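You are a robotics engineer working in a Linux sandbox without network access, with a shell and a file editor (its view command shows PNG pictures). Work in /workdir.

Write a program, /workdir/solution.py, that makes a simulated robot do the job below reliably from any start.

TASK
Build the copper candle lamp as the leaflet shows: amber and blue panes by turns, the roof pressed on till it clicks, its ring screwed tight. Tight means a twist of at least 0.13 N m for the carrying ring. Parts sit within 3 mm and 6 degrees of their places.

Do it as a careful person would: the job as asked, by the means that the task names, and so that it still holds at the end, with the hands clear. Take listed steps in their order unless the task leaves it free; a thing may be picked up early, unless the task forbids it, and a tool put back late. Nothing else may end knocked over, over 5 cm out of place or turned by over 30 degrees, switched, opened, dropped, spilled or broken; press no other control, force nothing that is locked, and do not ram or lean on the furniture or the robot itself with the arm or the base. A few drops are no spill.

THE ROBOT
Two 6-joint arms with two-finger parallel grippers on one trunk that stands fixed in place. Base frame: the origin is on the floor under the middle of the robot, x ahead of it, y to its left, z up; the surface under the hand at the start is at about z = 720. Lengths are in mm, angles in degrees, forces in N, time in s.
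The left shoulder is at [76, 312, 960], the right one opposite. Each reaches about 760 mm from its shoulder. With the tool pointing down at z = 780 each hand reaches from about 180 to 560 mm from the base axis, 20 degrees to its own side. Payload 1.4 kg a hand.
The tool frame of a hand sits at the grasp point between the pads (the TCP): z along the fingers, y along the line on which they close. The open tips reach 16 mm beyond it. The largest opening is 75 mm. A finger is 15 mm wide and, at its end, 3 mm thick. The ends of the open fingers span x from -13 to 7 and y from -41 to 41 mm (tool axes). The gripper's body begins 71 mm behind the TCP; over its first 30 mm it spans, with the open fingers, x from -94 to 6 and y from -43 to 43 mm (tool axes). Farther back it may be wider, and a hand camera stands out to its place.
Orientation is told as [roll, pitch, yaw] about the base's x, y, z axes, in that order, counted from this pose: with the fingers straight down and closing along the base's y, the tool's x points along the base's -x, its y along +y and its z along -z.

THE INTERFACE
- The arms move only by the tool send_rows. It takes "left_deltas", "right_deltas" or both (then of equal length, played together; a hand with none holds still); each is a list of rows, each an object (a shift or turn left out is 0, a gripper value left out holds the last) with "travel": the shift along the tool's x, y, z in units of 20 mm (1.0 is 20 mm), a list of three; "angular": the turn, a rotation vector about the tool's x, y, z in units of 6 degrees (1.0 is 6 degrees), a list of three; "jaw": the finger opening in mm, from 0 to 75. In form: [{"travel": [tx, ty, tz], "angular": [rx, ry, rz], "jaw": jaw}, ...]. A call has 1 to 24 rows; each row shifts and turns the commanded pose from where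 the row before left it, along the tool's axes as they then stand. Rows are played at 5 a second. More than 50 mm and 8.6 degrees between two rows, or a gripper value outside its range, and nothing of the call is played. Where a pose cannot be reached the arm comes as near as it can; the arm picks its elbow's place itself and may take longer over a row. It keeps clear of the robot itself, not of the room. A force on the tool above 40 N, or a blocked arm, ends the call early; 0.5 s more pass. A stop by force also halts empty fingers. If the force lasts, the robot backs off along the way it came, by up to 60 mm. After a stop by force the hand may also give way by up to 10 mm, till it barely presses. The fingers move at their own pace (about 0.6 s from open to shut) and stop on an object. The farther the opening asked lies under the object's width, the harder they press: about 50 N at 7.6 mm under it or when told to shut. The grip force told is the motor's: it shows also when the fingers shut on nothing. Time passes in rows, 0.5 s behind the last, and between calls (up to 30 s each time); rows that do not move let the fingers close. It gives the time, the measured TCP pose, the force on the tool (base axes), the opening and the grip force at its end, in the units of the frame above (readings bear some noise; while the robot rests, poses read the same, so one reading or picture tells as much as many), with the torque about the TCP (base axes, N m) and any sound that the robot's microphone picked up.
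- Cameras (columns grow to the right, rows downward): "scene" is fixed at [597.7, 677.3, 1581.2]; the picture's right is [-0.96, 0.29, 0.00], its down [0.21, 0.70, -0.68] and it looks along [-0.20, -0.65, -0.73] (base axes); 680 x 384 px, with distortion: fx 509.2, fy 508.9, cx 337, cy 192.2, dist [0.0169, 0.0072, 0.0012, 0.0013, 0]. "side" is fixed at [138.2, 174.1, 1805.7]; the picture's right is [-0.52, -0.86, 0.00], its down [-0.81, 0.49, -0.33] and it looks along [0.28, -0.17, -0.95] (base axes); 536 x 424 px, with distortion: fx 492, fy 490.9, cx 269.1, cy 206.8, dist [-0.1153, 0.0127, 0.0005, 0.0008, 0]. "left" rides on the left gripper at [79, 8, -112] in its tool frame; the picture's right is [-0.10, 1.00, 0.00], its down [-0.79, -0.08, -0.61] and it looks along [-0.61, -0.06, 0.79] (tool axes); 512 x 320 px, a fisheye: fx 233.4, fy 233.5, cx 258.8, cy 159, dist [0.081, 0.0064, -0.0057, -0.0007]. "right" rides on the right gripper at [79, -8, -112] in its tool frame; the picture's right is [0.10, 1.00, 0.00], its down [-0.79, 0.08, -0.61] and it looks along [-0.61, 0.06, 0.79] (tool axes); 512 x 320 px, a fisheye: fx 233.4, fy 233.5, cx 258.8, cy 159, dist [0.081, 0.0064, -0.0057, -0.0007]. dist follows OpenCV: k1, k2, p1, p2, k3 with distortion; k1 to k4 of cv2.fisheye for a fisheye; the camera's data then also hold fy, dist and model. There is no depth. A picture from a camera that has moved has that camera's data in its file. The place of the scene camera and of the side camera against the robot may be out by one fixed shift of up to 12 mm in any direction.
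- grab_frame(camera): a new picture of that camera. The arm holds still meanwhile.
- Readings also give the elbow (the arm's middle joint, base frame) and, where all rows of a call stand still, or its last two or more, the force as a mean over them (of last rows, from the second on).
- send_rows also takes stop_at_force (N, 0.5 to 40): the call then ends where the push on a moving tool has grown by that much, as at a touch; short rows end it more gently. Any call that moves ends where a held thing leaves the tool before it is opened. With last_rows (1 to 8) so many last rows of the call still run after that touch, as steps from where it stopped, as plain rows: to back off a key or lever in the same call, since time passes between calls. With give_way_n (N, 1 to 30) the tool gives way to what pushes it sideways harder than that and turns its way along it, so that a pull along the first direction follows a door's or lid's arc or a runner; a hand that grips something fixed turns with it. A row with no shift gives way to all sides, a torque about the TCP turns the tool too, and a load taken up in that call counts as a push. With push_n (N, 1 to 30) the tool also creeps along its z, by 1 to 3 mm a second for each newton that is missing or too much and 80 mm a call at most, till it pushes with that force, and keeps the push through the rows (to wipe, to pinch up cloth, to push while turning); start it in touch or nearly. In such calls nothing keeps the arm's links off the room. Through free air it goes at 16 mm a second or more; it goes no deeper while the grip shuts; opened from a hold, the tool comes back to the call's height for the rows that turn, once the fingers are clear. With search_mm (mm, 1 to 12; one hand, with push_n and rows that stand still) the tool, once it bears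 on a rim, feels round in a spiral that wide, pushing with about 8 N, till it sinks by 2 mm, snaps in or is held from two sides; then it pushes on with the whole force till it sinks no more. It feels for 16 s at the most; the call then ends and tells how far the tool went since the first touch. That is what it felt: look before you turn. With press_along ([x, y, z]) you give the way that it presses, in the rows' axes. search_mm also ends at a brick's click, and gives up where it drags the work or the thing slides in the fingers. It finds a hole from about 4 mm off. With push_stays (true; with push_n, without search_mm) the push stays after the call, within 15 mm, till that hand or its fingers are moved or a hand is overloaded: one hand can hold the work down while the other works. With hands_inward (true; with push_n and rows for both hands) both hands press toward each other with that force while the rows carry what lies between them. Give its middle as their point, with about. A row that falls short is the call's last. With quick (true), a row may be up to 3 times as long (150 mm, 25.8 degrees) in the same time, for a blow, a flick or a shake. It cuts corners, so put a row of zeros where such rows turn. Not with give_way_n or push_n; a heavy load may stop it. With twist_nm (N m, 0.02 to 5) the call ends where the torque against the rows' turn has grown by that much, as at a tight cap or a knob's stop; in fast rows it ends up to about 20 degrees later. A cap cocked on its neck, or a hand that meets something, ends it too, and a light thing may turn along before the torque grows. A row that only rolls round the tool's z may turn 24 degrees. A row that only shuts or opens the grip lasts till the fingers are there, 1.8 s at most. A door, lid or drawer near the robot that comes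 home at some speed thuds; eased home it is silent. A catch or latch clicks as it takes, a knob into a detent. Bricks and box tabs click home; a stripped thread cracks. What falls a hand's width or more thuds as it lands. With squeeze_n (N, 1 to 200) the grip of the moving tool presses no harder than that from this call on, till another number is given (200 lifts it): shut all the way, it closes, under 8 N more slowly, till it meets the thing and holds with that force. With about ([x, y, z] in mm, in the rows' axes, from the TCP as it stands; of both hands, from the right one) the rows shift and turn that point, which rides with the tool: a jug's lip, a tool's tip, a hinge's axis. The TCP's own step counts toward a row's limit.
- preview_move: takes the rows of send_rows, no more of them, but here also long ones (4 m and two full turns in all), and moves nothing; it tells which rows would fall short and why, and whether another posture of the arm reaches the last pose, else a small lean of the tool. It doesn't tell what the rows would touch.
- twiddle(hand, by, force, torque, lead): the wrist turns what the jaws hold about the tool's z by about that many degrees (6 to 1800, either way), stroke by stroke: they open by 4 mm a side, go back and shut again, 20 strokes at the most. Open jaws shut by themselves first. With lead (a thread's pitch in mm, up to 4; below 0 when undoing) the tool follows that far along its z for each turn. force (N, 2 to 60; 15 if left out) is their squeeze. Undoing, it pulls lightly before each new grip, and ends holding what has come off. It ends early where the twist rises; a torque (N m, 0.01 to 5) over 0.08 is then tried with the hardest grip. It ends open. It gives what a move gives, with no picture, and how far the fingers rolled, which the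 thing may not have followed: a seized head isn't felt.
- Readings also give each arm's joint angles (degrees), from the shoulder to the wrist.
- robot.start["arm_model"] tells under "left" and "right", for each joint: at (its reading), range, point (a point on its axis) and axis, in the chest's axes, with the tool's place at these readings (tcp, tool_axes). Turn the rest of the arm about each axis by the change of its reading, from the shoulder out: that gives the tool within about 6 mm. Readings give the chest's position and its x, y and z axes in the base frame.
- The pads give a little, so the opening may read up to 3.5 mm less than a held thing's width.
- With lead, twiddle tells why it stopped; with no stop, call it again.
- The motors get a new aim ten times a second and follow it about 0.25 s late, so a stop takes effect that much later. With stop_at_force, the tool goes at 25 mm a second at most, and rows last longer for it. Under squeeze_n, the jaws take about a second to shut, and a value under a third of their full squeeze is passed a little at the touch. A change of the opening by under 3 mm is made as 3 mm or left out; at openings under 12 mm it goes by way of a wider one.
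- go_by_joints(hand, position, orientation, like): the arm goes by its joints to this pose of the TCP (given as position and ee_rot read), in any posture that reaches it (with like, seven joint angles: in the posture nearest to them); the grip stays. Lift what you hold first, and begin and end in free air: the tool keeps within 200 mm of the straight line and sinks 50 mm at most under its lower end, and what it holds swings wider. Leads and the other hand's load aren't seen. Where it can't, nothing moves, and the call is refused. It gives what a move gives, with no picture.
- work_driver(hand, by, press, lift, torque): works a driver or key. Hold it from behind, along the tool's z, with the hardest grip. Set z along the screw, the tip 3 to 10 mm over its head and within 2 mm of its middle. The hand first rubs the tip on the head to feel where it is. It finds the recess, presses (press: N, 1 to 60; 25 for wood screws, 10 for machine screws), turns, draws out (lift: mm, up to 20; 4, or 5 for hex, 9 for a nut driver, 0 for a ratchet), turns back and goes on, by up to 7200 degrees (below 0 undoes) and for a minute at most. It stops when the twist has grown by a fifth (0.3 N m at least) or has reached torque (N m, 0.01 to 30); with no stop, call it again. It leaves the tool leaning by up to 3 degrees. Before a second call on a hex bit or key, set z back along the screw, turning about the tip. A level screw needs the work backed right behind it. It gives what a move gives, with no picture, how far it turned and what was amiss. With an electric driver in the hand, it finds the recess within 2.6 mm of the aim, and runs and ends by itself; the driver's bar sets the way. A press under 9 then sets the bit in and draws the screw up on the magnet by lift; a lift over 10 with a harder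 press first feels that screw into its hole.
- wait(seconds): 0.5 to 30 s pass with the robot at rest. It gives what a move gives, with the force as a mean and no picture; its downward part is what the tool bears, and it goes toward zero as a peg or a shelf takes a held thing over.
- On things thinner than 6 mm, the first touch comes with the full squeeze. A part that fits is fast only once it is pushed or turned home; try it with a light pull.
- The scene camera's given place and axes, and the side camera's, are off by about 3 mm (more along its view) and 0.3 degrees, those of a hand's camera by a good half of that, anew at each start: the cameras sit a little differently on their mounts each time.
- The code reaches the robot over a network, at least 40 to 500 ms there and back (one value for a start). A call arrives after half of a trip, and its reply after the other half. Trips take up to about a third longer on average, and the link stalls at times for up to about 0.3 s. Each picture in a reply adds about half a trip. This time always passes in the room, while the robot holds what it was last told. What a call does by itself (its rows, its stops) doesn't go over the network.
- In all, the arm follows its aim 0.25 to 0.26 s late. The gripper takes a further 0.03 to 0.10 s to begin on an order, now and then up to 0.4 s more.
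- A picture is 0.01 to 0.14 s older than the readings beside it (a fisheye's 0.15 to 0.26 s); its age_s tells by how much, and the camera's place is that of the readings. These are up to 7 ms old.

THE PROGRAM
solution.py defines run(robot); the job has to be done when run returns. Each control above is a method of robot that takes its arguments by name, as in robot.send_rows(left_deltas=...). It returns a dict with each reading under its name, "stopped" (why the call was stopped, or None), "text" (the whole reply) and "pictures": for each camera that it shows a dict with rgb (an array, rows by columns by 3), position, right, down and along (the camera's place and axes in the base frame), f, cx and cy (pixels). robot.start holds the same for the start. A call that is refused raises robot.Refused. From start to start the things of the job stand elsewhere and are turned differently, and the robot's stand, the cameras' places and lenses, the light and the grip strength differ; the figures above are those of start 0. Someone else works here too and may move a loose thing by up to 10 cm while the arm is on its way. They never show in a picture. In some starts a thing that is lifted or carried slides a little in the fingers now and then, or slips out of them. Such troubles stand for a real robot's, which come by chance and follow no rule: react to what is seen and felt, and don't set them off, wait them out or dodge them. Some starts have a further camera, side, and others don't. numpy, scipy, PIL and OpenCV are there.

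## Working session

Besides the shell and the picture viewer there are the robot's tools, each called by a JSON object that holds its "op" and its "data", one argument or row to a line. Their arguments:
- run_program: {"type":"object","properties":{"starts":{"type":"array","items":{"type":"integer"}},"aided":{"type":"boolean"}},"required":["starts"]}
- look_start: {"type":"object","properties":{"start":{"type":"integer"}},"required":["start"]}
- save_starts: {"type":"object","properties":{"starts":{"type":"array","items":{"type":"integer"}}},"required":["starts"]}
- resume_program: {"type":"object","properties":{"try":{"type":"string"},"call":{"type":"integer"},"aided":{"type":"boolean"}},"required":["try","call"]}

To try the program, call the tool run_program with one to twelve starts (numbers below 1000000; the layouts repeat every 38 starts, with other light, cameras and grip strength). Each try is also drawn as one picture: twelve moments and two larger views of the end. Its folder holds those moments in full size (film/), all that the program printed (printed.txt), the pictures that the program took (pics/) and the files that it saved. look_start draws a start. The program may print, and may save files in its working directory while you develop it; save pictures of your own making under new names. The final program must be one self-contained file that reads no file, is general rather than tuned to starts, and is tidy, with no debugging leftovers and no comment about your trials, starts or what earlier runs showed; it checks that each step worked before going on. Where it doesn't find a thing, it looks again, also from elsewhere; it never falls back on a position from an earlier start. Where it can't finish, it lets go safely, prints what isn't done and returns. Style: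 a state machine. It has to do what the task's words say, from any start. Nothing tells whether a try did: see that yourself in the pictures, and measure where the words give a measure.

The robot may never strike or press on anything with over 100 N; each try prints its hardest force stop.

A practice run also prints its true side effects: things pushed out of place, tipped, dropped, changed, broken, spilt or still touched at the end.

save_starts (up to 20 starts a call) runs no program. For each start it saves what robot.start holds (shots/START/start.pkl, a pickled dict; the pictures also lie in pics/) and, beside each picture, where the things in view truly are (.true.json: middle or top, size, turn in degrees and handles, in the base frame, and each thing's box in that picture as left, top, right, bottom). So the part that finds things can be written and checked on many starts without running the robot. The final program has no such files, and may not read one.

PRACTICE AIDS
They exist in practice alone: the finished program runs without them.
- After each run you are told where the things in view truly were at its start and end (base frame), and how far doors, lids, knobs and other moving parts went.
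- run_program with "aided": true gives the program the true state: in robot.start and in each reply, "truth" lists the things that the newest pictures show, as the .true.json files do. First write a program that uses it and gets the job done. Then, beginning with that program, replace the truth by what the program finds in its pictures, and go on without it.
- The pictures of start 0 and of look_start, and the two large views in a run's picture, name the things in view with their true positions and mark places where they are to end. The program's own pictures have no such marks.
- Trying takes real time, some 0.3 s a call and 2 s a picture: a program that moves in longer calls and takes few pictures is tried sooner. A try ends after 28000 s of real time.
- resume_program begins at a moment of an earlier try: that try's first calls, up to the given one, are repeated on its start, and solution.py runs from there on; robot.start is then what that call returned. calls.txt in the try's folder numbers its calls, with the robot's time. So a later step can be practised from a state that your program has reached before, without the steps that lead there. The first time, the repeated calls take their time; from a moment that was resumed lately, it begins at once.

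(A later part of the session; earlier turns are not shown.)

```bash
cd /workdir; cat src/d_motion.py src/e_job.py; cat proxy.py solution.py dbg.py build.sh lg.sh
```

```text
# ---------------------------------------------------------------- keeping clear

FINGER_EDGE = [(16, -8), (8, -15), (0, -22), (-10, -30), (-20, -40), (-30, -52), (-40, -70), (-50, -94)]
FINGER = np.array([(x, y, z) for z, back in FINGER_EDGE for y in (0, 3 + 0.28 * (16 - z))
                   for x in np.linspace(back, 6, int((6 - back) / 11) + 2)])
HAND_BODY = np.vstack([np.c_[lattice(np.linspace(-78, -10, 4), np.linspace(-30, 30, 4), (-80,)), np.full(16, 18)],
                       [(-44, 0, -115, 32), (-44, 0, -145, 32), (10, 0, -110, 22), (45, 0, -115, 22),
                        (80, -10, -120, 24), (80, 10, -120, 24)]])
OPEN = 75.0


def solids_gauge(groups):
    """A function that gives each point's distance to the nearest of some (pose, solids) groups."""
    frames = np.array([inverse(where) for where, solids in groups for _ in solids])
    solids = np.vstack([solids for _, solids in groups])
    turns, shifts = frames[:, :3, :3].transpose(0, 2, 1), frames[:, None, :3, 3]
    return lambda points: solid_distances(points @ turns + shifts, solids).min(0)


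class Thing:
    def __init__(self, shape, where):
        self.shape, self.pose = shape, where

    @property
    def centre(self):
        return apply(self.pose, self.shape.centre)


class Room:
    """What is known to stand on the table, and the bounds of the space that is known to be free."""

    def __init__(self):
        self.things = {}
        self.right, self.left, self.back = -305.0, 400.0, 560.0
        self.top = TABLE + POST_TOP + 10

    def widen_to_things(self):
        for thing in self.things.values():
            outline = apply(thing.pose, thing.shape.hull)
            self.right = min(self.right, thing.centre[1] - 85, outline[:, 1].min() - 15)
            self.left = max(self.left, outline[:, 1].max() + 80)
            self.back = max(self.back, outline[:, 0].max())
        self.top = TABLE

    def gauge(self, ignore=(), extra=()):
        """A function that gives each point's distance to the nearest obstacle."""
        fixed = [block((170, 2000), (-2000, self.right), (0, 2000)), block((-500, 160), (-450, 450), (0, 895)),
                 block((180, 2000), (self.left, 2000), (0, TABLE + 160))]
        if "table" not in ignore:
            fixed.append(block((170, 2000), (-2000, 2000), (0, self.top)))
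        leaflet = shift(self.back, 0, TABLE) @ turn(y=33)
        groups = [(np.eye(4), fixed), (leaflet, [block((0, 500), (-2000, 2000), (-50, 340))])]
        things = [thing for name, thing in self.things.items() if name not in ignore] + list(extra)
        groups += [(thing.pose, thing.shape.solids) for thing in things]
        return solids_gauge(groups)


class Arm:
    """One arm, commanded in calibrated poses.

    The first joint has play: play is how far its motor stands ahead of the arm, lead how far it is aimed ahead.
    """

    def __init__(self, job, side):
        self.job, self.side = job, side
        self.held = self.held_name = None
        self.play = self.lead = 0.0
        self.aim_joints = self.joints

    def reading(self, name):
        return self.job.reply[f"{self.side}_{name}"]

    @property
    def joints(self):
        joints = solve_joints(self.side, read_pose(self.job.reply, self.side))
        joints[0] -= self.play
        return joints

    @property
    def pose(self):
        return self.job.calibration.tool(self.side, self.joints)

    @property
    def aim(self):
        return self.job.calibration.tool(self.side, self.aim_joints)

    @property
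    def other(self):
        return self.job.arms["left" if self.side == "right" else "right"]

    def joints_for(self, tool):
        return self.job.calibration.joints_for(self.side, tool)

    def margin(self, *tools):
        return min(joint_margin(self.joints_for(tool)) for tool in tools)

    def spheres(self, joints, opening, load):
        """Centres and radii of spheres that cover the arm, the hand and a load given in the tool's frame."""
        links, tool = arm_chain(self.side, joints + self.job.calibration.errors(self.side)[:6] + sag(joints))
        finger = FINGER + [0, opening / 2, 0]
        bare = [finger, finger * [1, -1, 1]] + ([apply(load.pose, load.shape.hull)] if load else [])
        bare = np.vstack(bare)
        links = np.vstack([np.linspace(links[0], links[1], 5)[2:], np.linspace(links[1], links[2], 8)[1:], links[3:]])
        return (np.vstack([links, apply(tool, np.vstack([HAND_BODY[:, :3], bare]))]),
                np.r_[np.full(len(links), 34.0), HAND_BODY[:, 3], np.zeros(len(bare))])

    def gauge(self, opening=None, load=None, ignore=(), extra=()):
        """A function that gives the free space round the arm at given joint angles."""
        opening = self.reading("opening") if opening is None else opening
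        distances = self.job.room.gauge(ignore, extra)
        other = self.other
        centres, radii = other.spheres(other.joints, other.reading("opening"), other.held)
        keep = (radii > 0) | (np.arange(len(radii)) % 5 == 0)
        centres, radii = centres[keep], radii[keep]

        def free_space(joints):
            points, sizes = self.spheres(joints, opening, load)
            room = (distances(points) - sizes).min()
            return room if "arm" in ignore else min(room, (cdist(points, centres) - radii - sizes[:, None]).min() - 15)
        return free_space

    # -- moving

    def resume(self):
        """Lets the next move count from where the arm is instead of where it was aimed."""
        self.aim_joints, self.lead = self.joints, self.play

    def follow(self, path, **options):
        """Plays a list of joint angles, one row each; returns why it stopped, if it did."""
        for first in range(0, len(path), 24):
            motors = [self.aim_joints + np.eye(6)[0] * self.lead]
            for joints in path[first:first + 24]:
                if abs(joints[0] - self.aim_joints[0]) > 0.01:
                    self.lead = np.copysign(HEADING_PLAY, joints[0] - self.aim_joints[0])
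                self.aim_joints = joints
                motors.append(joints + np.eye(6)[0] * self.lead)
            tools = [forward(self.side, joints) for joints in motors]
            steps = [inverse(a) @ b for a, b in zip(tools, tools[1:])]
            rows = [{"travel": list(step[:3, 3] / 20), "angular": list(turn_vector(step) / 6)} for step in steps]
            stopped = self.send(rows, [joints[0] for joints in motors], **options)
            if stopped:
                return stopped
        return None

    def send(self, rows, headings=(), **options):
        heading, self.play = self.joints[0], 0.0
        self.job.reply = self.job.robot.send_rows(**{self.side + "_deltas": rows}, **options)
        stopped, motor = self.job.reply["stopped"], self.joints[0]
        for passed in [] if stopped else [each for each in headings if abs(each - motor) > 0.5]:
            heading = np.clip(heading, passed - HEADING_PLAY, passed + HEADING_PLAY)
        self.play = np.clip(motor - heading, -HEADING_PLAY, HEADING_PLAY)
        if stopped:
            self.resume()
            self.other.resume()
        return stopped

    def glide(self, *goals, speed=60.0, spin=25.0, rest=0, **options):
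        """Moves on straight lines from the last aim through the goals."""
        path, last = [], self.aim
        for goal in goals:
            length, angle = gap(last, goal)
            count = int(np.ceil(max(5 * length / speed, 5 * angle / spin, 1)))
            path += [self.joints_for(between(last, goal, (k + 1) / count)) for k in range(count)]
            last = goal
        if min(joint_margin(joints) for joints in path) < min(0, joint_margin(self.aim_joints)) - 1.5:
            raise Trouble(f"the {self.side} arm can't reach along its line")
        return self.follow(path + path[-1:] * rest, **options)

    def stretch(self, a, b, step, angle):
        """Joint angles from a to b, with the hand's points at most a step apart."""
        ends = [forward(self.side, a + share * (b - a)) for share in np.linspace(0, 1, 7)]
        length, turned = np.max([gap(p, q) for p, q in zip(ends, ends[1:])], axis=0) * 6.3
        count = int(np.ceil(max(length / step, turned / angle, 1)))
        return [a + (b - a) * (k + 1) / count for k in range(count)]

    def route(self, goal, free_space, wanted=22.0):
        """Corner points (joint angles) of a free way to the goal: straight, or up and over."""
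        start, end = self.joints, self.joints_for(goal)
        ends = [(forward(self.side, joints), free_space(joints) - 1.5) for joints in (start, end)]
        verdicts = {}

        def free(joints):
            tool = forward(self.side, joints)
            return free_space(joints) >= min(wanted, *(room + 0.1 * max(sum(gap(tool, at)) - 15, 0) for at, room in ends))

        def passable(a, b):
            key = (tuple(a), tuple(b))
            if key not in verdicts:
                steps = self.stretch(a, b, 10, 4)
                verdicts[key] = all(free(joints) for joints in steps[::4] + steps)
            return verdicts[key]

        def corners(joints):
            tool = forward(self.side, joints)
            inward = unit((SHOULDER[self.side] - tool[:3, 3]) * [1, 1, 0])
            moves = [up * UP + back * inward + aside * np.cross(UP, inward) for up in (30, 70, 120, 180, 240)
                     for back in (0, 40, 90, 150) for aside in (0, -70, 70)]
            found = [solve_joints(self.side, shift(*move) @ tool) for move in moves]
            return [joints] + [each for each in found if joint_margin(each) > 1.5]

        def length(way):
            return sum(np.linalg.norm((b - a) * [1, 1, 1, 0.5, 0.5, 0.3]) + 3 * np.any(a != b) for a, b in zip(way, way[1:]))

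        if passable(start, end):
            return [start, end]
        ways = sorted(([start, a, b, end] for a in corners(start) for b in corners(end)), key=length)
        neutral = np.array([-25.0 * np.sign(SHOULDER[self.side][1]), 0, 85, 70, 0, 0])
        ways = ways[:600] + [[start, a, neutral, b, end] for _, a, b, _ in ways[:600]]
        for way in ways:
            legs = list(zip(way, way[1:]))
            if all(passable(a, b) for a, b in legs[:1] + legs[:0:-1]):
                return way
        raise Trouble(f"the {self.side} arm finds no free way")

    def travel(self, goal, ignore=()):
        """Goes to a pose by a free way."""
        way = self.route(goal, self.gauge(load=self.held, ignore=ignore))
        step, angle = (22, 6) if self.held else (32, 7.5)
        path = [joints for a, b in zip(way, way[1:]) for joints in self.stretch(a, b, step, angle)]
        self.resume()
        if self.follow(path + path[-1:]):
            raise Trouble(f"the {self.side} arm was stopped on its way")

    def jaws(self, opening, squeeze=200):
        self.send([{"jaw": float(opening)}], squeeze_n=squeeze)
        return self.reading("opening")

    # -- looking

    def look(self):
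        picture = self.job.robot.grab_frame(camera=self.side)["pictures"][self.side]
        return View(self.side, picture, self.job.calibration, self.play)

    def viewpoints(self, target, distance, yaws=range(-90, 91, 15), leans=(0, 10, 20, 30, 40), ignore=()):
        """Free poses from which the camera sees a point beside the fingers; yaws count from the arm's own line."""
        free_space = self.gauge(load=self.held, ignore=ignore)
        line = bearing(target - SHOULDER[self.side])
        in_tool = self.job.calibration.mount(self.side)[:3, 3] + distance * np.array([-0.35, 0.0, 0.937])
        tools = [tool_pose(target, line + yaw, lean) @ shift(*-in_tool) for yaw, lean in itertools.product(yaws, leans)]
        return [tool for tool in tools if self.margin(tool) > 3 and free_space(self.joints_for(tool)) > 20]


# ---------------------------------------------------------------- the job

PARKING = {"left": tool_pose((290, 370, 1010), 0, 10), "right": tool_pose((290, -225, 1010), 15, 10)}
SURVEY_POSES = ((250, 200, -15, 0), (330, 140, 15, 15), (340, 170, -40, 15), (280, 30, -70, 5), (370, 40, -10, 20))
TABLE_CORNERS = np.array([(190.0, -490.0), (730.0, 420.0)])
IN_HAND = (0.7, 3, 0.7, 2.5, 2, 2.5)


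class Scout:
    """Finds the things on the table and keeps the room's record of them up to date."""

    def __init__(self, job):
        self.job, self.calibration, self.things = job, job.calibration, job.room.things
        self.front = None

    def others(self, name):
        return [thing for other, thing in self.things.items() if other != name]

    def survey_views(self):
        views = []
        for arm in self.job.arms.values():
            self.job.park(arm.other)
            sign = np.sign(SHOULDER[arm.side][1])
            for x, y, yaw, lean in SURVEY_POSES:
                arm.travel(tool_pose((x, y * sign, 1000), yaw * sign, lean))
                views.append(arm.look())
        return views

    @staticmethod
    def whole_frame(view, near, span):
        """The frame's pose from one view alone, if nearly all of it shows."""
        guesses = propose([view], FRAME, FRAME.rests, near[:2] - span, near[:2] + span, 6, 3)
        sightings = [Sighting(view, FRAME, guess, FREE, (10, 7, 5, 3, 2, 2)) for _, guess in guesses]
        sightings = [each for each in sightings if each.match > 0.6 and each.shown > 0.55 and tilt(each.pose) < 12]
        return max(sightings, key=lambda each: each.match * each.shown, default=None)

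    def learn_from(self, view):
        sighting = self.whole_frame(view, self.calibration.frame()[:3, 3], 130)
        if sighting and gap(sighting.pose, self.calibration.frame())[0] > 25 and view.side in self.calibration.known:
            self.calibration.loosen_frame(50, sighting.pose)
        return bool(sighting) and self.calibration.learn(view, sighting)

    def calibrate(self, views):
        """Calibrates both arms on the frame; returns the further views taken for that."""
        first = [self.whole_frame(view, np.array([450.0, 0.0]), 250) for view in views]
        best = max(filter(None, first), key=lambda each: each.match * each.shown, default=None)
        if not best:
            raise Trouble("the frame is nowhere to be seen")
        self.calibration.loosen_frame(50, best.pose)
        for view in sorted(views, key=lambda view: view is not best.view):
            self.learn_from(view)
        close = []
        for arm in reversed(self.job.arms.values()):
            self.job.park(arm.other)
            for _ in range(5):
                used = [view.tool for view in close if view.side == arm.side]
                spots = arm.viewpoints(apply(self.calibration.frame(), FRAME.centre), 270)
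                if spots:
                    arm.travel(max(spots, key=lambda tool: min([gap(tool, old)[1] for old in used], default=-gap(tool, arm.pose)[1])))
                    close.append(arm.look())
                    self.learn_from(close[-1])
        if len(self.calibration.known) < 2:
            raise Trouble("an arm could not be calibrated")
        self.things["frame"] = Thing(FRAME, self.calibration.frame())
        return close

    def candidates(self, views, name, shape, rests, corners, step, count):
        """Likely poses of a thing, the best first, with their best sightings."""
        others = self.others(name)
        distances = solids_gauge([(thing.pose, thing.shape.solids) for thing in others if thing.shape.colour is not shape.colour or shape.colour is copper])
        clear = min(np.ptp(shape.hull, axis=0)[:2]) / 2 - 4
        views = [view.without(others if shape.colour in (wax, brass) else []) for view in views]
        found = []
        for score, guess in propose(views, shape, rests, *corners, step, count, lambda spots: distances(spots + 5 * UP) > clear):
            nearest = sorted(views, key=lambda view: gap(view.camera, guess)[0])
            sightings = (Sighting(view, shape, guess, ON_TABLE) for view in nearest)
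            sightings = list(itertools.islice((each for each in sightings if each.shown > 0.5), 4))
            if sightings:
                best = max(sightings, key=lambda each: each.match * each.shown)
                found.append((score * np.mean([each.match for each in sightings]), best))
        return sorted(found, key=lambda each: -each[0])

    def table_front(self, views):
        """Where the grey table top begins."""
        xs = np.arange(150.0, 480.0, 3.0)
        floor = lattice(xs, np.arange(-220, 300, 8), (TABLE,)).reshape(len(xs), -1, 3)
        greys = seen = 0
        for view in views:
            view = view.without(self.things.values())
            pixels = view.pixels(apply(inverse(view.camera), floor))
            shown = sample(view.unhidden, pixels, cv2.BORDER_CONSTANT)
            greys = greys + (shown * (hue_saturation_value(sample(view.image, pixels))[1] < 0.2)).sum(1)
            seen = seen + shown.sum(1)
        rise = np.convolve(greys / (seen + 1), np.r_[np.ones(5), -np.ones(5)], "valid")
        nearest = min(thing.centre[0] for thing in self.things.values())
        return min(xs[5 + rise.argmax()], nearest) if rise.max() > 1.2 else nearest

    def survey(self):
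        views = self.survey_views()
        views += self.calibrate(views)
        for name, shape in (("roof", ROOF), ("rack", FILLED_RACK), ("holder", HOLDER), ("ring", RING), ("candle", CANDLE)):
            found = self.candidates(views, name, shape, shape.rests if shape is RING else shape.rests[:1], TABLE_CORNERS, 4, 5)
            print(name, [(round(s, 2), round(b.match, 2), b.pose[:2, 3].round()) for s, b in found[:3]])
            where = found[0][1].pose
            if name == "rack":
                self.things[name] = Thing(RACK, where)
                for colour, slots in RACK_SLOTS.items():
                    self.things.update({f"{colour} pane {k + 1}": Thing(PANE[colour], where @ slot) for k, slot in enumerate(slots)})
            else:
                self.things[name] = Thing(shape, where)
        self.front = self.table_front(views)
        self.job.room.widen_to_things()


class Job:
    def __init__(self, robot):
        self.robot, self.reply = robot, robot.start
        self.calibration, self.room = Calibration(robot.start), Room()
        self.arms = {side: Arm(self, side) for side in SHOULDER}
        self.scout = Scout(self)

    def park(self, arm):
        if gap(arm.pose, PARKING[arm.side])[0] > 25:
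            arm.travel(PARKING[arm.side])
from dbg import *
import traceback, builtins, os
LOG=None
def log(*a):
    global LOG
    if LOG is None: LOG=open('log.txt','w')
    builtins.print(*a,file=LOG,flush=True)
L.print=log
class Proxy:
    """counts calls, keeps replies"""
    def __init__(s,robot,first=0):
        s.r=robot; s.start=robot.start; s.Refused=robot.Refused; s.n=first; s.log=[('start',{},robot.start)]; s.truth={}
        s.note(robot.start)
    def note(s,o):
        new={}
        for t in o.get('truth') or []: new.setdefault(t['name'],[]).append(t)
        s.truth.update(new)
    def __getattr__(s,name):
        if name.startswith('__'): raise AttributeError(name)
        f=getattr(s.r,name)
        def call(**k):
            o=f(**k); s.n+=1; s.log.append((name,k,o)); s.note(o)
            if o.get('stopped'): log('  [%d] STOP'%s.n,o['stopped'][:150])
            snd=[l for l in o['text'].split('\n') if 'sound' in l.lower() or 'microphone' in l.lower()]
            if snd: log('  [%d] SOUND'%s.n,snd)
            return o
        return call
    def save(s): pickle.dump(s.log,open('log.pkl','wb'))
def snapshot(job,tag):
    r=job.robot; job.robot=None; rep=job.reply; job.reply={k:v for k,v in rep.items() if k!='pictures'}
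    pickle.dump((job,r.n),open('snap_%s.pkl'%tag,'wb')); job.robot=r; job.reply=rep; log('SNAP',tag,'call',r.n)
def restore(p,path):
    job,n=pickle.load(open(path,'rb')); job.robot=p; p.n=n
    shapes={'frame':FRAME,'roof':ROOF,'holder':HOLDER,'candle':CANDLE,'ring':RING,'rack':RACK,'amber':PANE['amber'],'blue':PANE['blue']}
    for d in (job.room.things,getattr(job,'fitted',{})):
        for k,t in d.items(): t.shape=shapes[k.split()[0]]
    for a in job.arms.values():
        if a.held: a.held.shape=shapes[a.held_name.split()[0]]
    return job
NAMES={'frame':'copper frame','roof':'copper roof','holder':'candle holder','candle':'short candle','ring':'carrying ring'}
def guarded(robot,f):
    p=Proxy(robot)
    try: f(p)
    except Exception: log(traceback.format_exc(limit=-4)); builtins.print(traceback.format_exc(limit=-1))
    p.save()
import sys; sys.path.insert(0,'/workdir')
from proxy import *
def go(p):
    j=Job(p); j.scout.survey(); snapshot(j,'survey')
    log(j.calibration.state[:24].reshape(2,12))
    log('front',j.scout.front,{k:(j.room.things[k].centre-p.truth[n][0]['centre']).round() for k,n in NAMES.items()})
def run(robot): guarded(robot,go)
"""development helpers"""
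import pickle, glob, json, numpy as np, cv2, lamp as L
from lamp import *
from mont import mont
np.set_printoptions(precision=2,suppress=True,linewidth=170)
def raw(view): return np.clip(view.image*150,0,255).astype(np.uint8)[...,::-1].copy()
def draw(s,scale=3,pad=15,text=''):
    u=s.pixels; im=raw(s.view); H,W=im.shape[:2]
    x0,y0=np.clip(u.min(0)-pad,0,[W-20,H-20]).astype(int); x1,y1=np.clip(u.max(0)+pad,[x0+20,y0+20],[W,H]).astype(int)
    if scale>20: scale=scale/max(x1-x0,y1-y0)
    im=cv2.resize(im[y0:y1,x0:x1],None,fx=scale,fy=scale,interpolation=cv2.INTER_CUBIC)
    for p,w in zip(u,s.on_edge):
        q=((p-[x0,y0]+.5)*scale-.5).round().astype(int); cv2.circle(im,tuple(map(int,q)),1 if scale>2.5 else 0,(0,255,0) if w>.3 else (255,0,255),-1)
    cv2.putText(im,'%s %.2f/%.2f'%(text,s.match,s.shown),(2,12),0,.42,(0,255,255),1)
    return im
def xyz(T): return '[%.1f %.1f %.1f yaw %.1f tilt %.1f]'%(*T[:3,3],bearing(T[:3,0]),tilt(T))
#!/bin/bash
cd /workdir; cat src/[a-z]_*.py > lamp.py
#!/bin/bash
# lg.sh [pattern] : logs of the newest run
cd /workdir/runs; n=$(ls | sort | tail -1 | cut -d_ -f1); for d in ${n}_*; do echo "== $d"; grep -E "${1:-.}" $d/log.txt | cut -c1-${2:-230}; done
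```

View /workdir/start0/pics/000_scene.png

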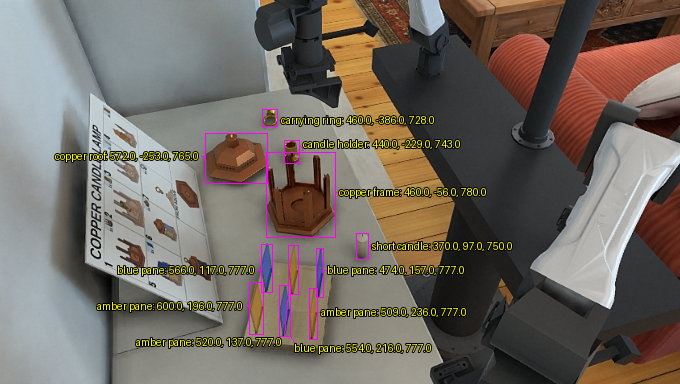

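```bash
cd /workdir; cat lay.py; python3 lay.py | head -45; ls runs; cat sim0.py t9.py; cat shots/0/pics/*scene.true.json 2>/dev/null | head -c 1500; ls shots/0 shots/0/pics
```

```text
import json,glob,numpy as np
def layout(s):
    D={}
    for f in glob.glob(f'/workdir/shots/{s}/pics/*.true.json'):
        d=json.load(open(f)); d=d if isinstance(d,list) else d.get('things',d)
        for t in d:
            L=D.setdefault(t['name'],[])
            if not any(np.linalg.norm(np.subtract(t['centre'],u['centre']))<3 for u in L): L.append(t)
    return D
if __name__=='__main__':
    for s in range(38):
        D=layout(s); pg=D.get('button peg')
        g=lambda n: np.array(D[n][0]['centre'][:2]) if n in D else np.full(2,np.nan)
        if pg: p=np.min([t['centre'][:2] for t in pg],0); c=p+[-129,-959]
        else: c=np.full(2,np.nan)
        pan=np.mean([t['centre'][:2] for n in('amber pane','blue pane') for t in D.get(n,[])],0)
        f=lambda v:'%4.0f,%4.0f'%tuple(v)
        print('%2d'%s,'corner',f(c),'| F',f(g('copper frame')),'H',f(g('candle holder')),'C',f(g('short candle')),'Rf',f(g('copper roof')),'Rg',f(g('carrying ring')),'%4.0f'%(D['carrying ring'][0]['yaw'] if 'carrying ring' in D else np.nan),'P',f(pan),'%4.0f'%D['blue pane'][0]['yaw'])
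 0 corner  311,-519 | F  460, -56 H  440,-229 C  370,  97 Rf  572,-253 Rg  460,-386  161 P  537, 176 -113
 1 corner  311,-469 | F  446,  -5 H  446,-338 C  363, 208 Rf  575,-230 Rg  449,-144  162 P  558, 200  -88
 2 corner  311,-369 | F  408, -50 H  539,  20 C  361, 169 Rf  572,-144 Rg  430,-213   66 P  538, 264  -98
 3 corner  261,-469 | F  487, -27 H  360,   5 C  313, 132 Rf  564,-235 Rg  388,-170   51 P  450, 242 -124
 4 corner  211,-519 | F  408, -27 H  284,-127 C  266,  56 Rf  453,-282 Rg  274,-196   88 P  329, 194 -101
 5 corner  261,-519 | F  484, -56 H  333,  -8 C  318, 129 Rf  522,-271 Rg  367,-236  -38 P  452, 165  -77
 6 corner  211,-369 | F  345,  73 H  508, 159 C  285, 294 Rf  474,-146 Rg  262,-221  102 P  450, 332 -101
 7 corner  361,-419 | F  571,  28 H  429,  19 C  392,  82 Rf  609,-180 Rg  472,-270   33 P  506, 249 -105
 8 corner  361,-469 | F  547,  30 H  389,  34 C  395, 136 Rf  611,-257 Rg  424, -71   96 P  549, 228  -91
 9 corner  311,-419 | F  491,  27 H  448,-167 C  324, 113 Rf  575,-180 Rg  379,-215  -80 P  530, 307 -106
10 corner  261,-469 | F  406, -14 H  524,-202 C  358, 107 Rf  499,-353 Rg  425,-209  168 P  479, 246  -57
11 corner  361,-519 | F  523, -32 H  440,-233 C  382, -74 Rf  625,-280 Rg  403,-161 -174 P  528, 176  -77
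12 corner  211,-419 | F  364,  62 H  247, 263 C  216,  70 Rf  451,-133 Rg  349,-257 -149 P  384, 285  -91
13 corner  261,-319 | F  322,  -3 H  399,-228 C  410, 147 Rf  527, -86 Rg  385,-146  -77 P  470, 284 -101
14 corner  311,-419 | F  481,  19 H  603, -29 C  347, -34 Rf  543,-229 Rg  380,-198  -36 P  515, 280  -82
15 corner  361,-469 | F  505,  19 H  386, -43 C  398, 111 Rf  510,-282 Rg  506,-136  -27 P  483, 238  -91
16 corner  311,-419 | F  379,  42 H  546, -21 C  332, 163 Rf  567,-175 Rg  457,-250  177 P  482, 302  -57
17 corner  361,-419 | F  500, -23 H  641, -59 C  473, 148 Rf  527,-311 Rg  432,-184   82 P  522, 291  -76
18 corner  261,-469 | F  498,  35 H  389, -97 C  405, 244 Rf  509,-261 Rg  351,-250 -156 P  507, 222  -90
19 corner  361,-419 | F  567,  -8 H  425, -82 C  407, 198 Rf  596,-257 Rg  420,-302  -77 P  552, 272  -57
20 corner  311,-469 | F  516,   0 H  354, -42 C  407, -22 Rf  617,-252 Rg  427,-260 -138 P  463, 250  -80
21 corner  311,-519 | F  527, -32 H  387,-136 C  401,  58 Rf  561,-250 Rg  438,-254   16 P  526, 198  -93
22 corner  261,-469 | F  484,  -9 H  397,-363 C  344, 102 Rf  501,-210 Rg  317,-238  142 P  494, 210  -90
23 corner  261,-519 | F  468, -20 H  546,-158 C  347, -50 Rf  512,-279 Rg  332,-152 -100 P  428, 177 -104
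24 corner  311,-519 | F  421, -50 H  488,-284 C  390, 109 Rf  629,-280 Rg  493,-388  -61 P  520, 180  -95
25 corner  261,-369 | F  455,  48 H  602, -49 C  299, 228 Rf  544,-236 Rg  390,-175    1 P  459, 321 -104
26 corner  261,-469 | F  506,  14 H  321,  -2 C  320, 118 Rf  477,-313 Rg  484,-126  177 P  495, 220 -109
27 corner  261,-419 | F  486,  77 H  390,-161 C  358, 219 Rf  514,-211 Rg  452, -64  -48 P  521, 279  -89
28 corner  311,-419 | F  431, -26 H  359,-195 C  505, 132 Rf  668,-203 Rg  444,-214   43 P  436, 296 -118
29 corner  311,-469 | F  449, -63 H  387,  60 C  417, 206 Rf  571,-239 Rg  413,-190 -169 P  527, 174  -97
30 corner  311,-419 | F  548,  29 H  389, -70 C  353,  48 Rf  544,-182 Rg  422,-157  113 P  468, 240  -85
31 corner  361,-519 | F  525, -90 H  448,-383 C  555,  18 Rf  613,-290 Rg  452,-288  -80 P  489, 186  -88
32 corner  261,-469 | F  452, -39 H  349,-200 C  385,  88 Rf  504,-226 Rg  309, -23   87 P  478, 217  -95
33 corner  311,-469 | F  484,   4 H  529,-132 C  365, 178 Rf  579,-260 Rg  382,-177 -153 P  518, 224  -98
34 corner  311,-469 | F  543,   5 H  380,-190 C  355, 107 Rf  557,-216 Rg  381, -24  106 P  531, 240 -108
35 corner  261,-519 | F  457, -40 H  302, -92 C  323, 156 Rf  491,-369 Rg  353,-282  166 P  473, 165  -79
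36 corner  211,-469 | F  425, -55 H  294, -74 C  248, 130 Rf  545,-287 Rg  362,-227   83 P  368, 185  -90
37 corner  261,-419 | F  475,  71 H  334,   5 C  365, 120 Rf  479,-129 Rg  335,-107 -151 P  485, 309  -84
003_start0
004_start0
005_start0
006_start0
006_start10
006_start25
007_start12
007_start13
007_start31
007_start7
008_start0
008_start22
008_start31
"""kinematic stand-in for the robot, to test planning offline"""
from dbg import *
class Fake:
    def __init__(s,n):
        s.start=pickle.load(open(f'/workdir/shots/{n}/start.pkl','rb')); s.o=dict(s.start); s.rows=0
    def send_rows(s,**k):
        for side in SHOULDER:
            T=read_pose(s.o,side)
            for r in k.get(side+'_deltas',[]):
                t=np.array(r.get('travel',[0,0,0]))*20; a=np.array(r.get('angular',[0,0,0]))*6
                assert np.linalg.norm(t)<50 and np.linalg.norm(a)<8.6,(t,a)
                T=T@shift(*t)@turn(*a); s.rows+=1
                if 'jaw' in r: s.o[side+'_opening']=r['jaw']
            s.o[side+'_position']=list(T[:3,3]); s.o[side+'_ee_rot']=Rotation.from_matrix(T[:3,:3]@np.diag([-1,1,-1.])).as_euler('xyz',degrees=True)
        s.o['stopped']=None; return dict(s.o)
    def grab_frame(s,camera): return s.start
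if __name__=='__main__':
  import time
  for n in range(38):
    f=Fake(n); j=Job(f); t=time.time()
    try: j.survey()
    except Trouble as e: print(n,e,[xyz(a.pose) for a in j.arms.values()],len(j.views))
    print(n,f.rows,'%.1f'%(time.time()-t),end='; ')
from dbg import *
from scipy.optimize import least_squares
def views(run):
    log=pickle.load(open(run+'/log.pkl','rb')); cal=Calibration(log[0][2]); V=[]
    for name,k,o in log:
        if name=='grab_frame': v=View(k['camera'],o['pictures'][k['camera']],cal); v.truth=o.get('truth'); V.append(v)
    return log,cal,V
if __name__=='__main__':
 for s in (7,12,13,31):
  log,cal,V=views(f'runs/007_start{s}'); print(s,log[0][2]['chest position'],log[0][2]['chest axes'][0]); D={}
  for v in V[:18]:
    tr=[t for t in v.truth if t['name']=='copper frame']
    if not tr: continue
    tr=tr[0]; F=shift(*tr['centre'][:2],720)@turn(z=tr['yaw'])
    S=Job.sight_frame(None,v,F[:3,3],60)
    if S: P=S.pose@turn(z=60*round((tr['yaw']-bearing(S.pose[:3,0]))/60)); D.setdefault(v.side,[]).append(dict(q=v.joints,seen=inverse(v.camera)@P,F=F,M=cal.given_mount[v.side],m=(S.match,S.shown,np.linalg.norm(P[:3,3]-v.camera[:3,3]))))
  for side,d in D.items():
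    def res(v,full=False):
        out=[]
        for x in d:
            P=forward(side,x['q']+v[:6]+sag(x['q']))@shift(*v[9:12])@x['M']@turn(*v[6:9])@x['seen']; F=shift(v[13],v[14])@x['F']@turn(z=v[12])
            out.append(np.r_[turn_vector(P@inverse(F)),apply(P,FRAME.centre)-apply(F,FRAME.centre)])
        out=np.array(out)
        return out if full else np.r_[(out/[.2,.2,.2,.7,.7,.7]).ravel(),v/np.r_[[4]*6,[.2]*3,[1.5]*3,.3,.3,.3]]
    r=least_squares(res,np.zeros(15),loss='soft_l1'); o=res(r.x,True)
    print(' ',side,len(d),'rms',o.std(0),'off',r.x[:6].round(1),r.x[9:12].round(1))
    if s==31: print(np.c_[o,[x['m'] for x in d]].round(1))
{"time_s": 0.0, "things": [{"name": "copper frame", "centre": [460.0, -56.0, 780.0], "size": [157.0, 136.0, 120.0], "yaw": -146.0, "tilt": 0, "foot_top_z": [720.0, 840.0], "box": [266, 152, 335, 237]}, {"name": "candle holder", "centre": [440.0, -229.0, 743.0], "size": [38.0, 38.0, 46.0], "yaw": 93.0, "tilt": 0, "foot_top_z": [720.0, 766.0], "box": [284, 140, 299, 163]}, {"name": "short candle", "centre": [370.0, 97.0, 750.0], "size": [22.0, 22.0, 61.0], "yaw": 65.0, "tilt": 0, "foot_top_z": [720.0, 781.0], "box": [356, 233, 368, 259]}, {"name": "amber pane", "centre": [509.0, 236.0, 777.0], "size": [53.0, 3.0, 98.0], "yaw": -113.0, "tilt": 0, "foot_top_z": [728.0, 826.0], "box": [309, 288, 317, 339]}, {"name": "blue pane", "centre": [474.0, 157.0, 777.0], "size": [53.0, 3.0, 98.0], "yaw": -113.0, "tilt": 0, "foot_top_z": [728.0, 826.0], "box": [316, 248, 323, 297]}, {"name": "amber pane", "centre": [520.0, 137.0, 777.0], "size": [53.0, 3.0, 98.0], "yaw": -113.0, "tilt": 0, "foot_top_z": [728.0, 826.0], "box": [288, 245, 298, 294]}, {"name": "blue pane", "centre": [554.0, 216.0, 777.0], "size": [53.0, 3.0, 98.0], "yaw": -113.0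, "tilt": 0, "foot_top_z": [728.0, 826.0], "box": [279, 285, 290, 336]}, {"name": "amber pane", "centre": [600.0, 196.0, 777.0], "size": [53.0, 3.0, 98.0], "yaw": -113.0, "tilt": 0, "foot_top_z": [728.0, 826.0], "box": [249, 282, 263, 334]}, {"name": "blue pane", "centre": [566.0, 117.0, 777.0], "size": [53.0, 3.0, 98.0], "yaw": -113.0, "tilt": 0, "foot_shots/0:
pics
start.pkl

shots/0/pics:
000_left.json
000_left.png
000_left.true.json
000_right.json
000_right.png
000_right.true.json
000_scene.json
000_scene.png
000_scene.true.json
000_side.json
000_side.png
000_side.true.json
```

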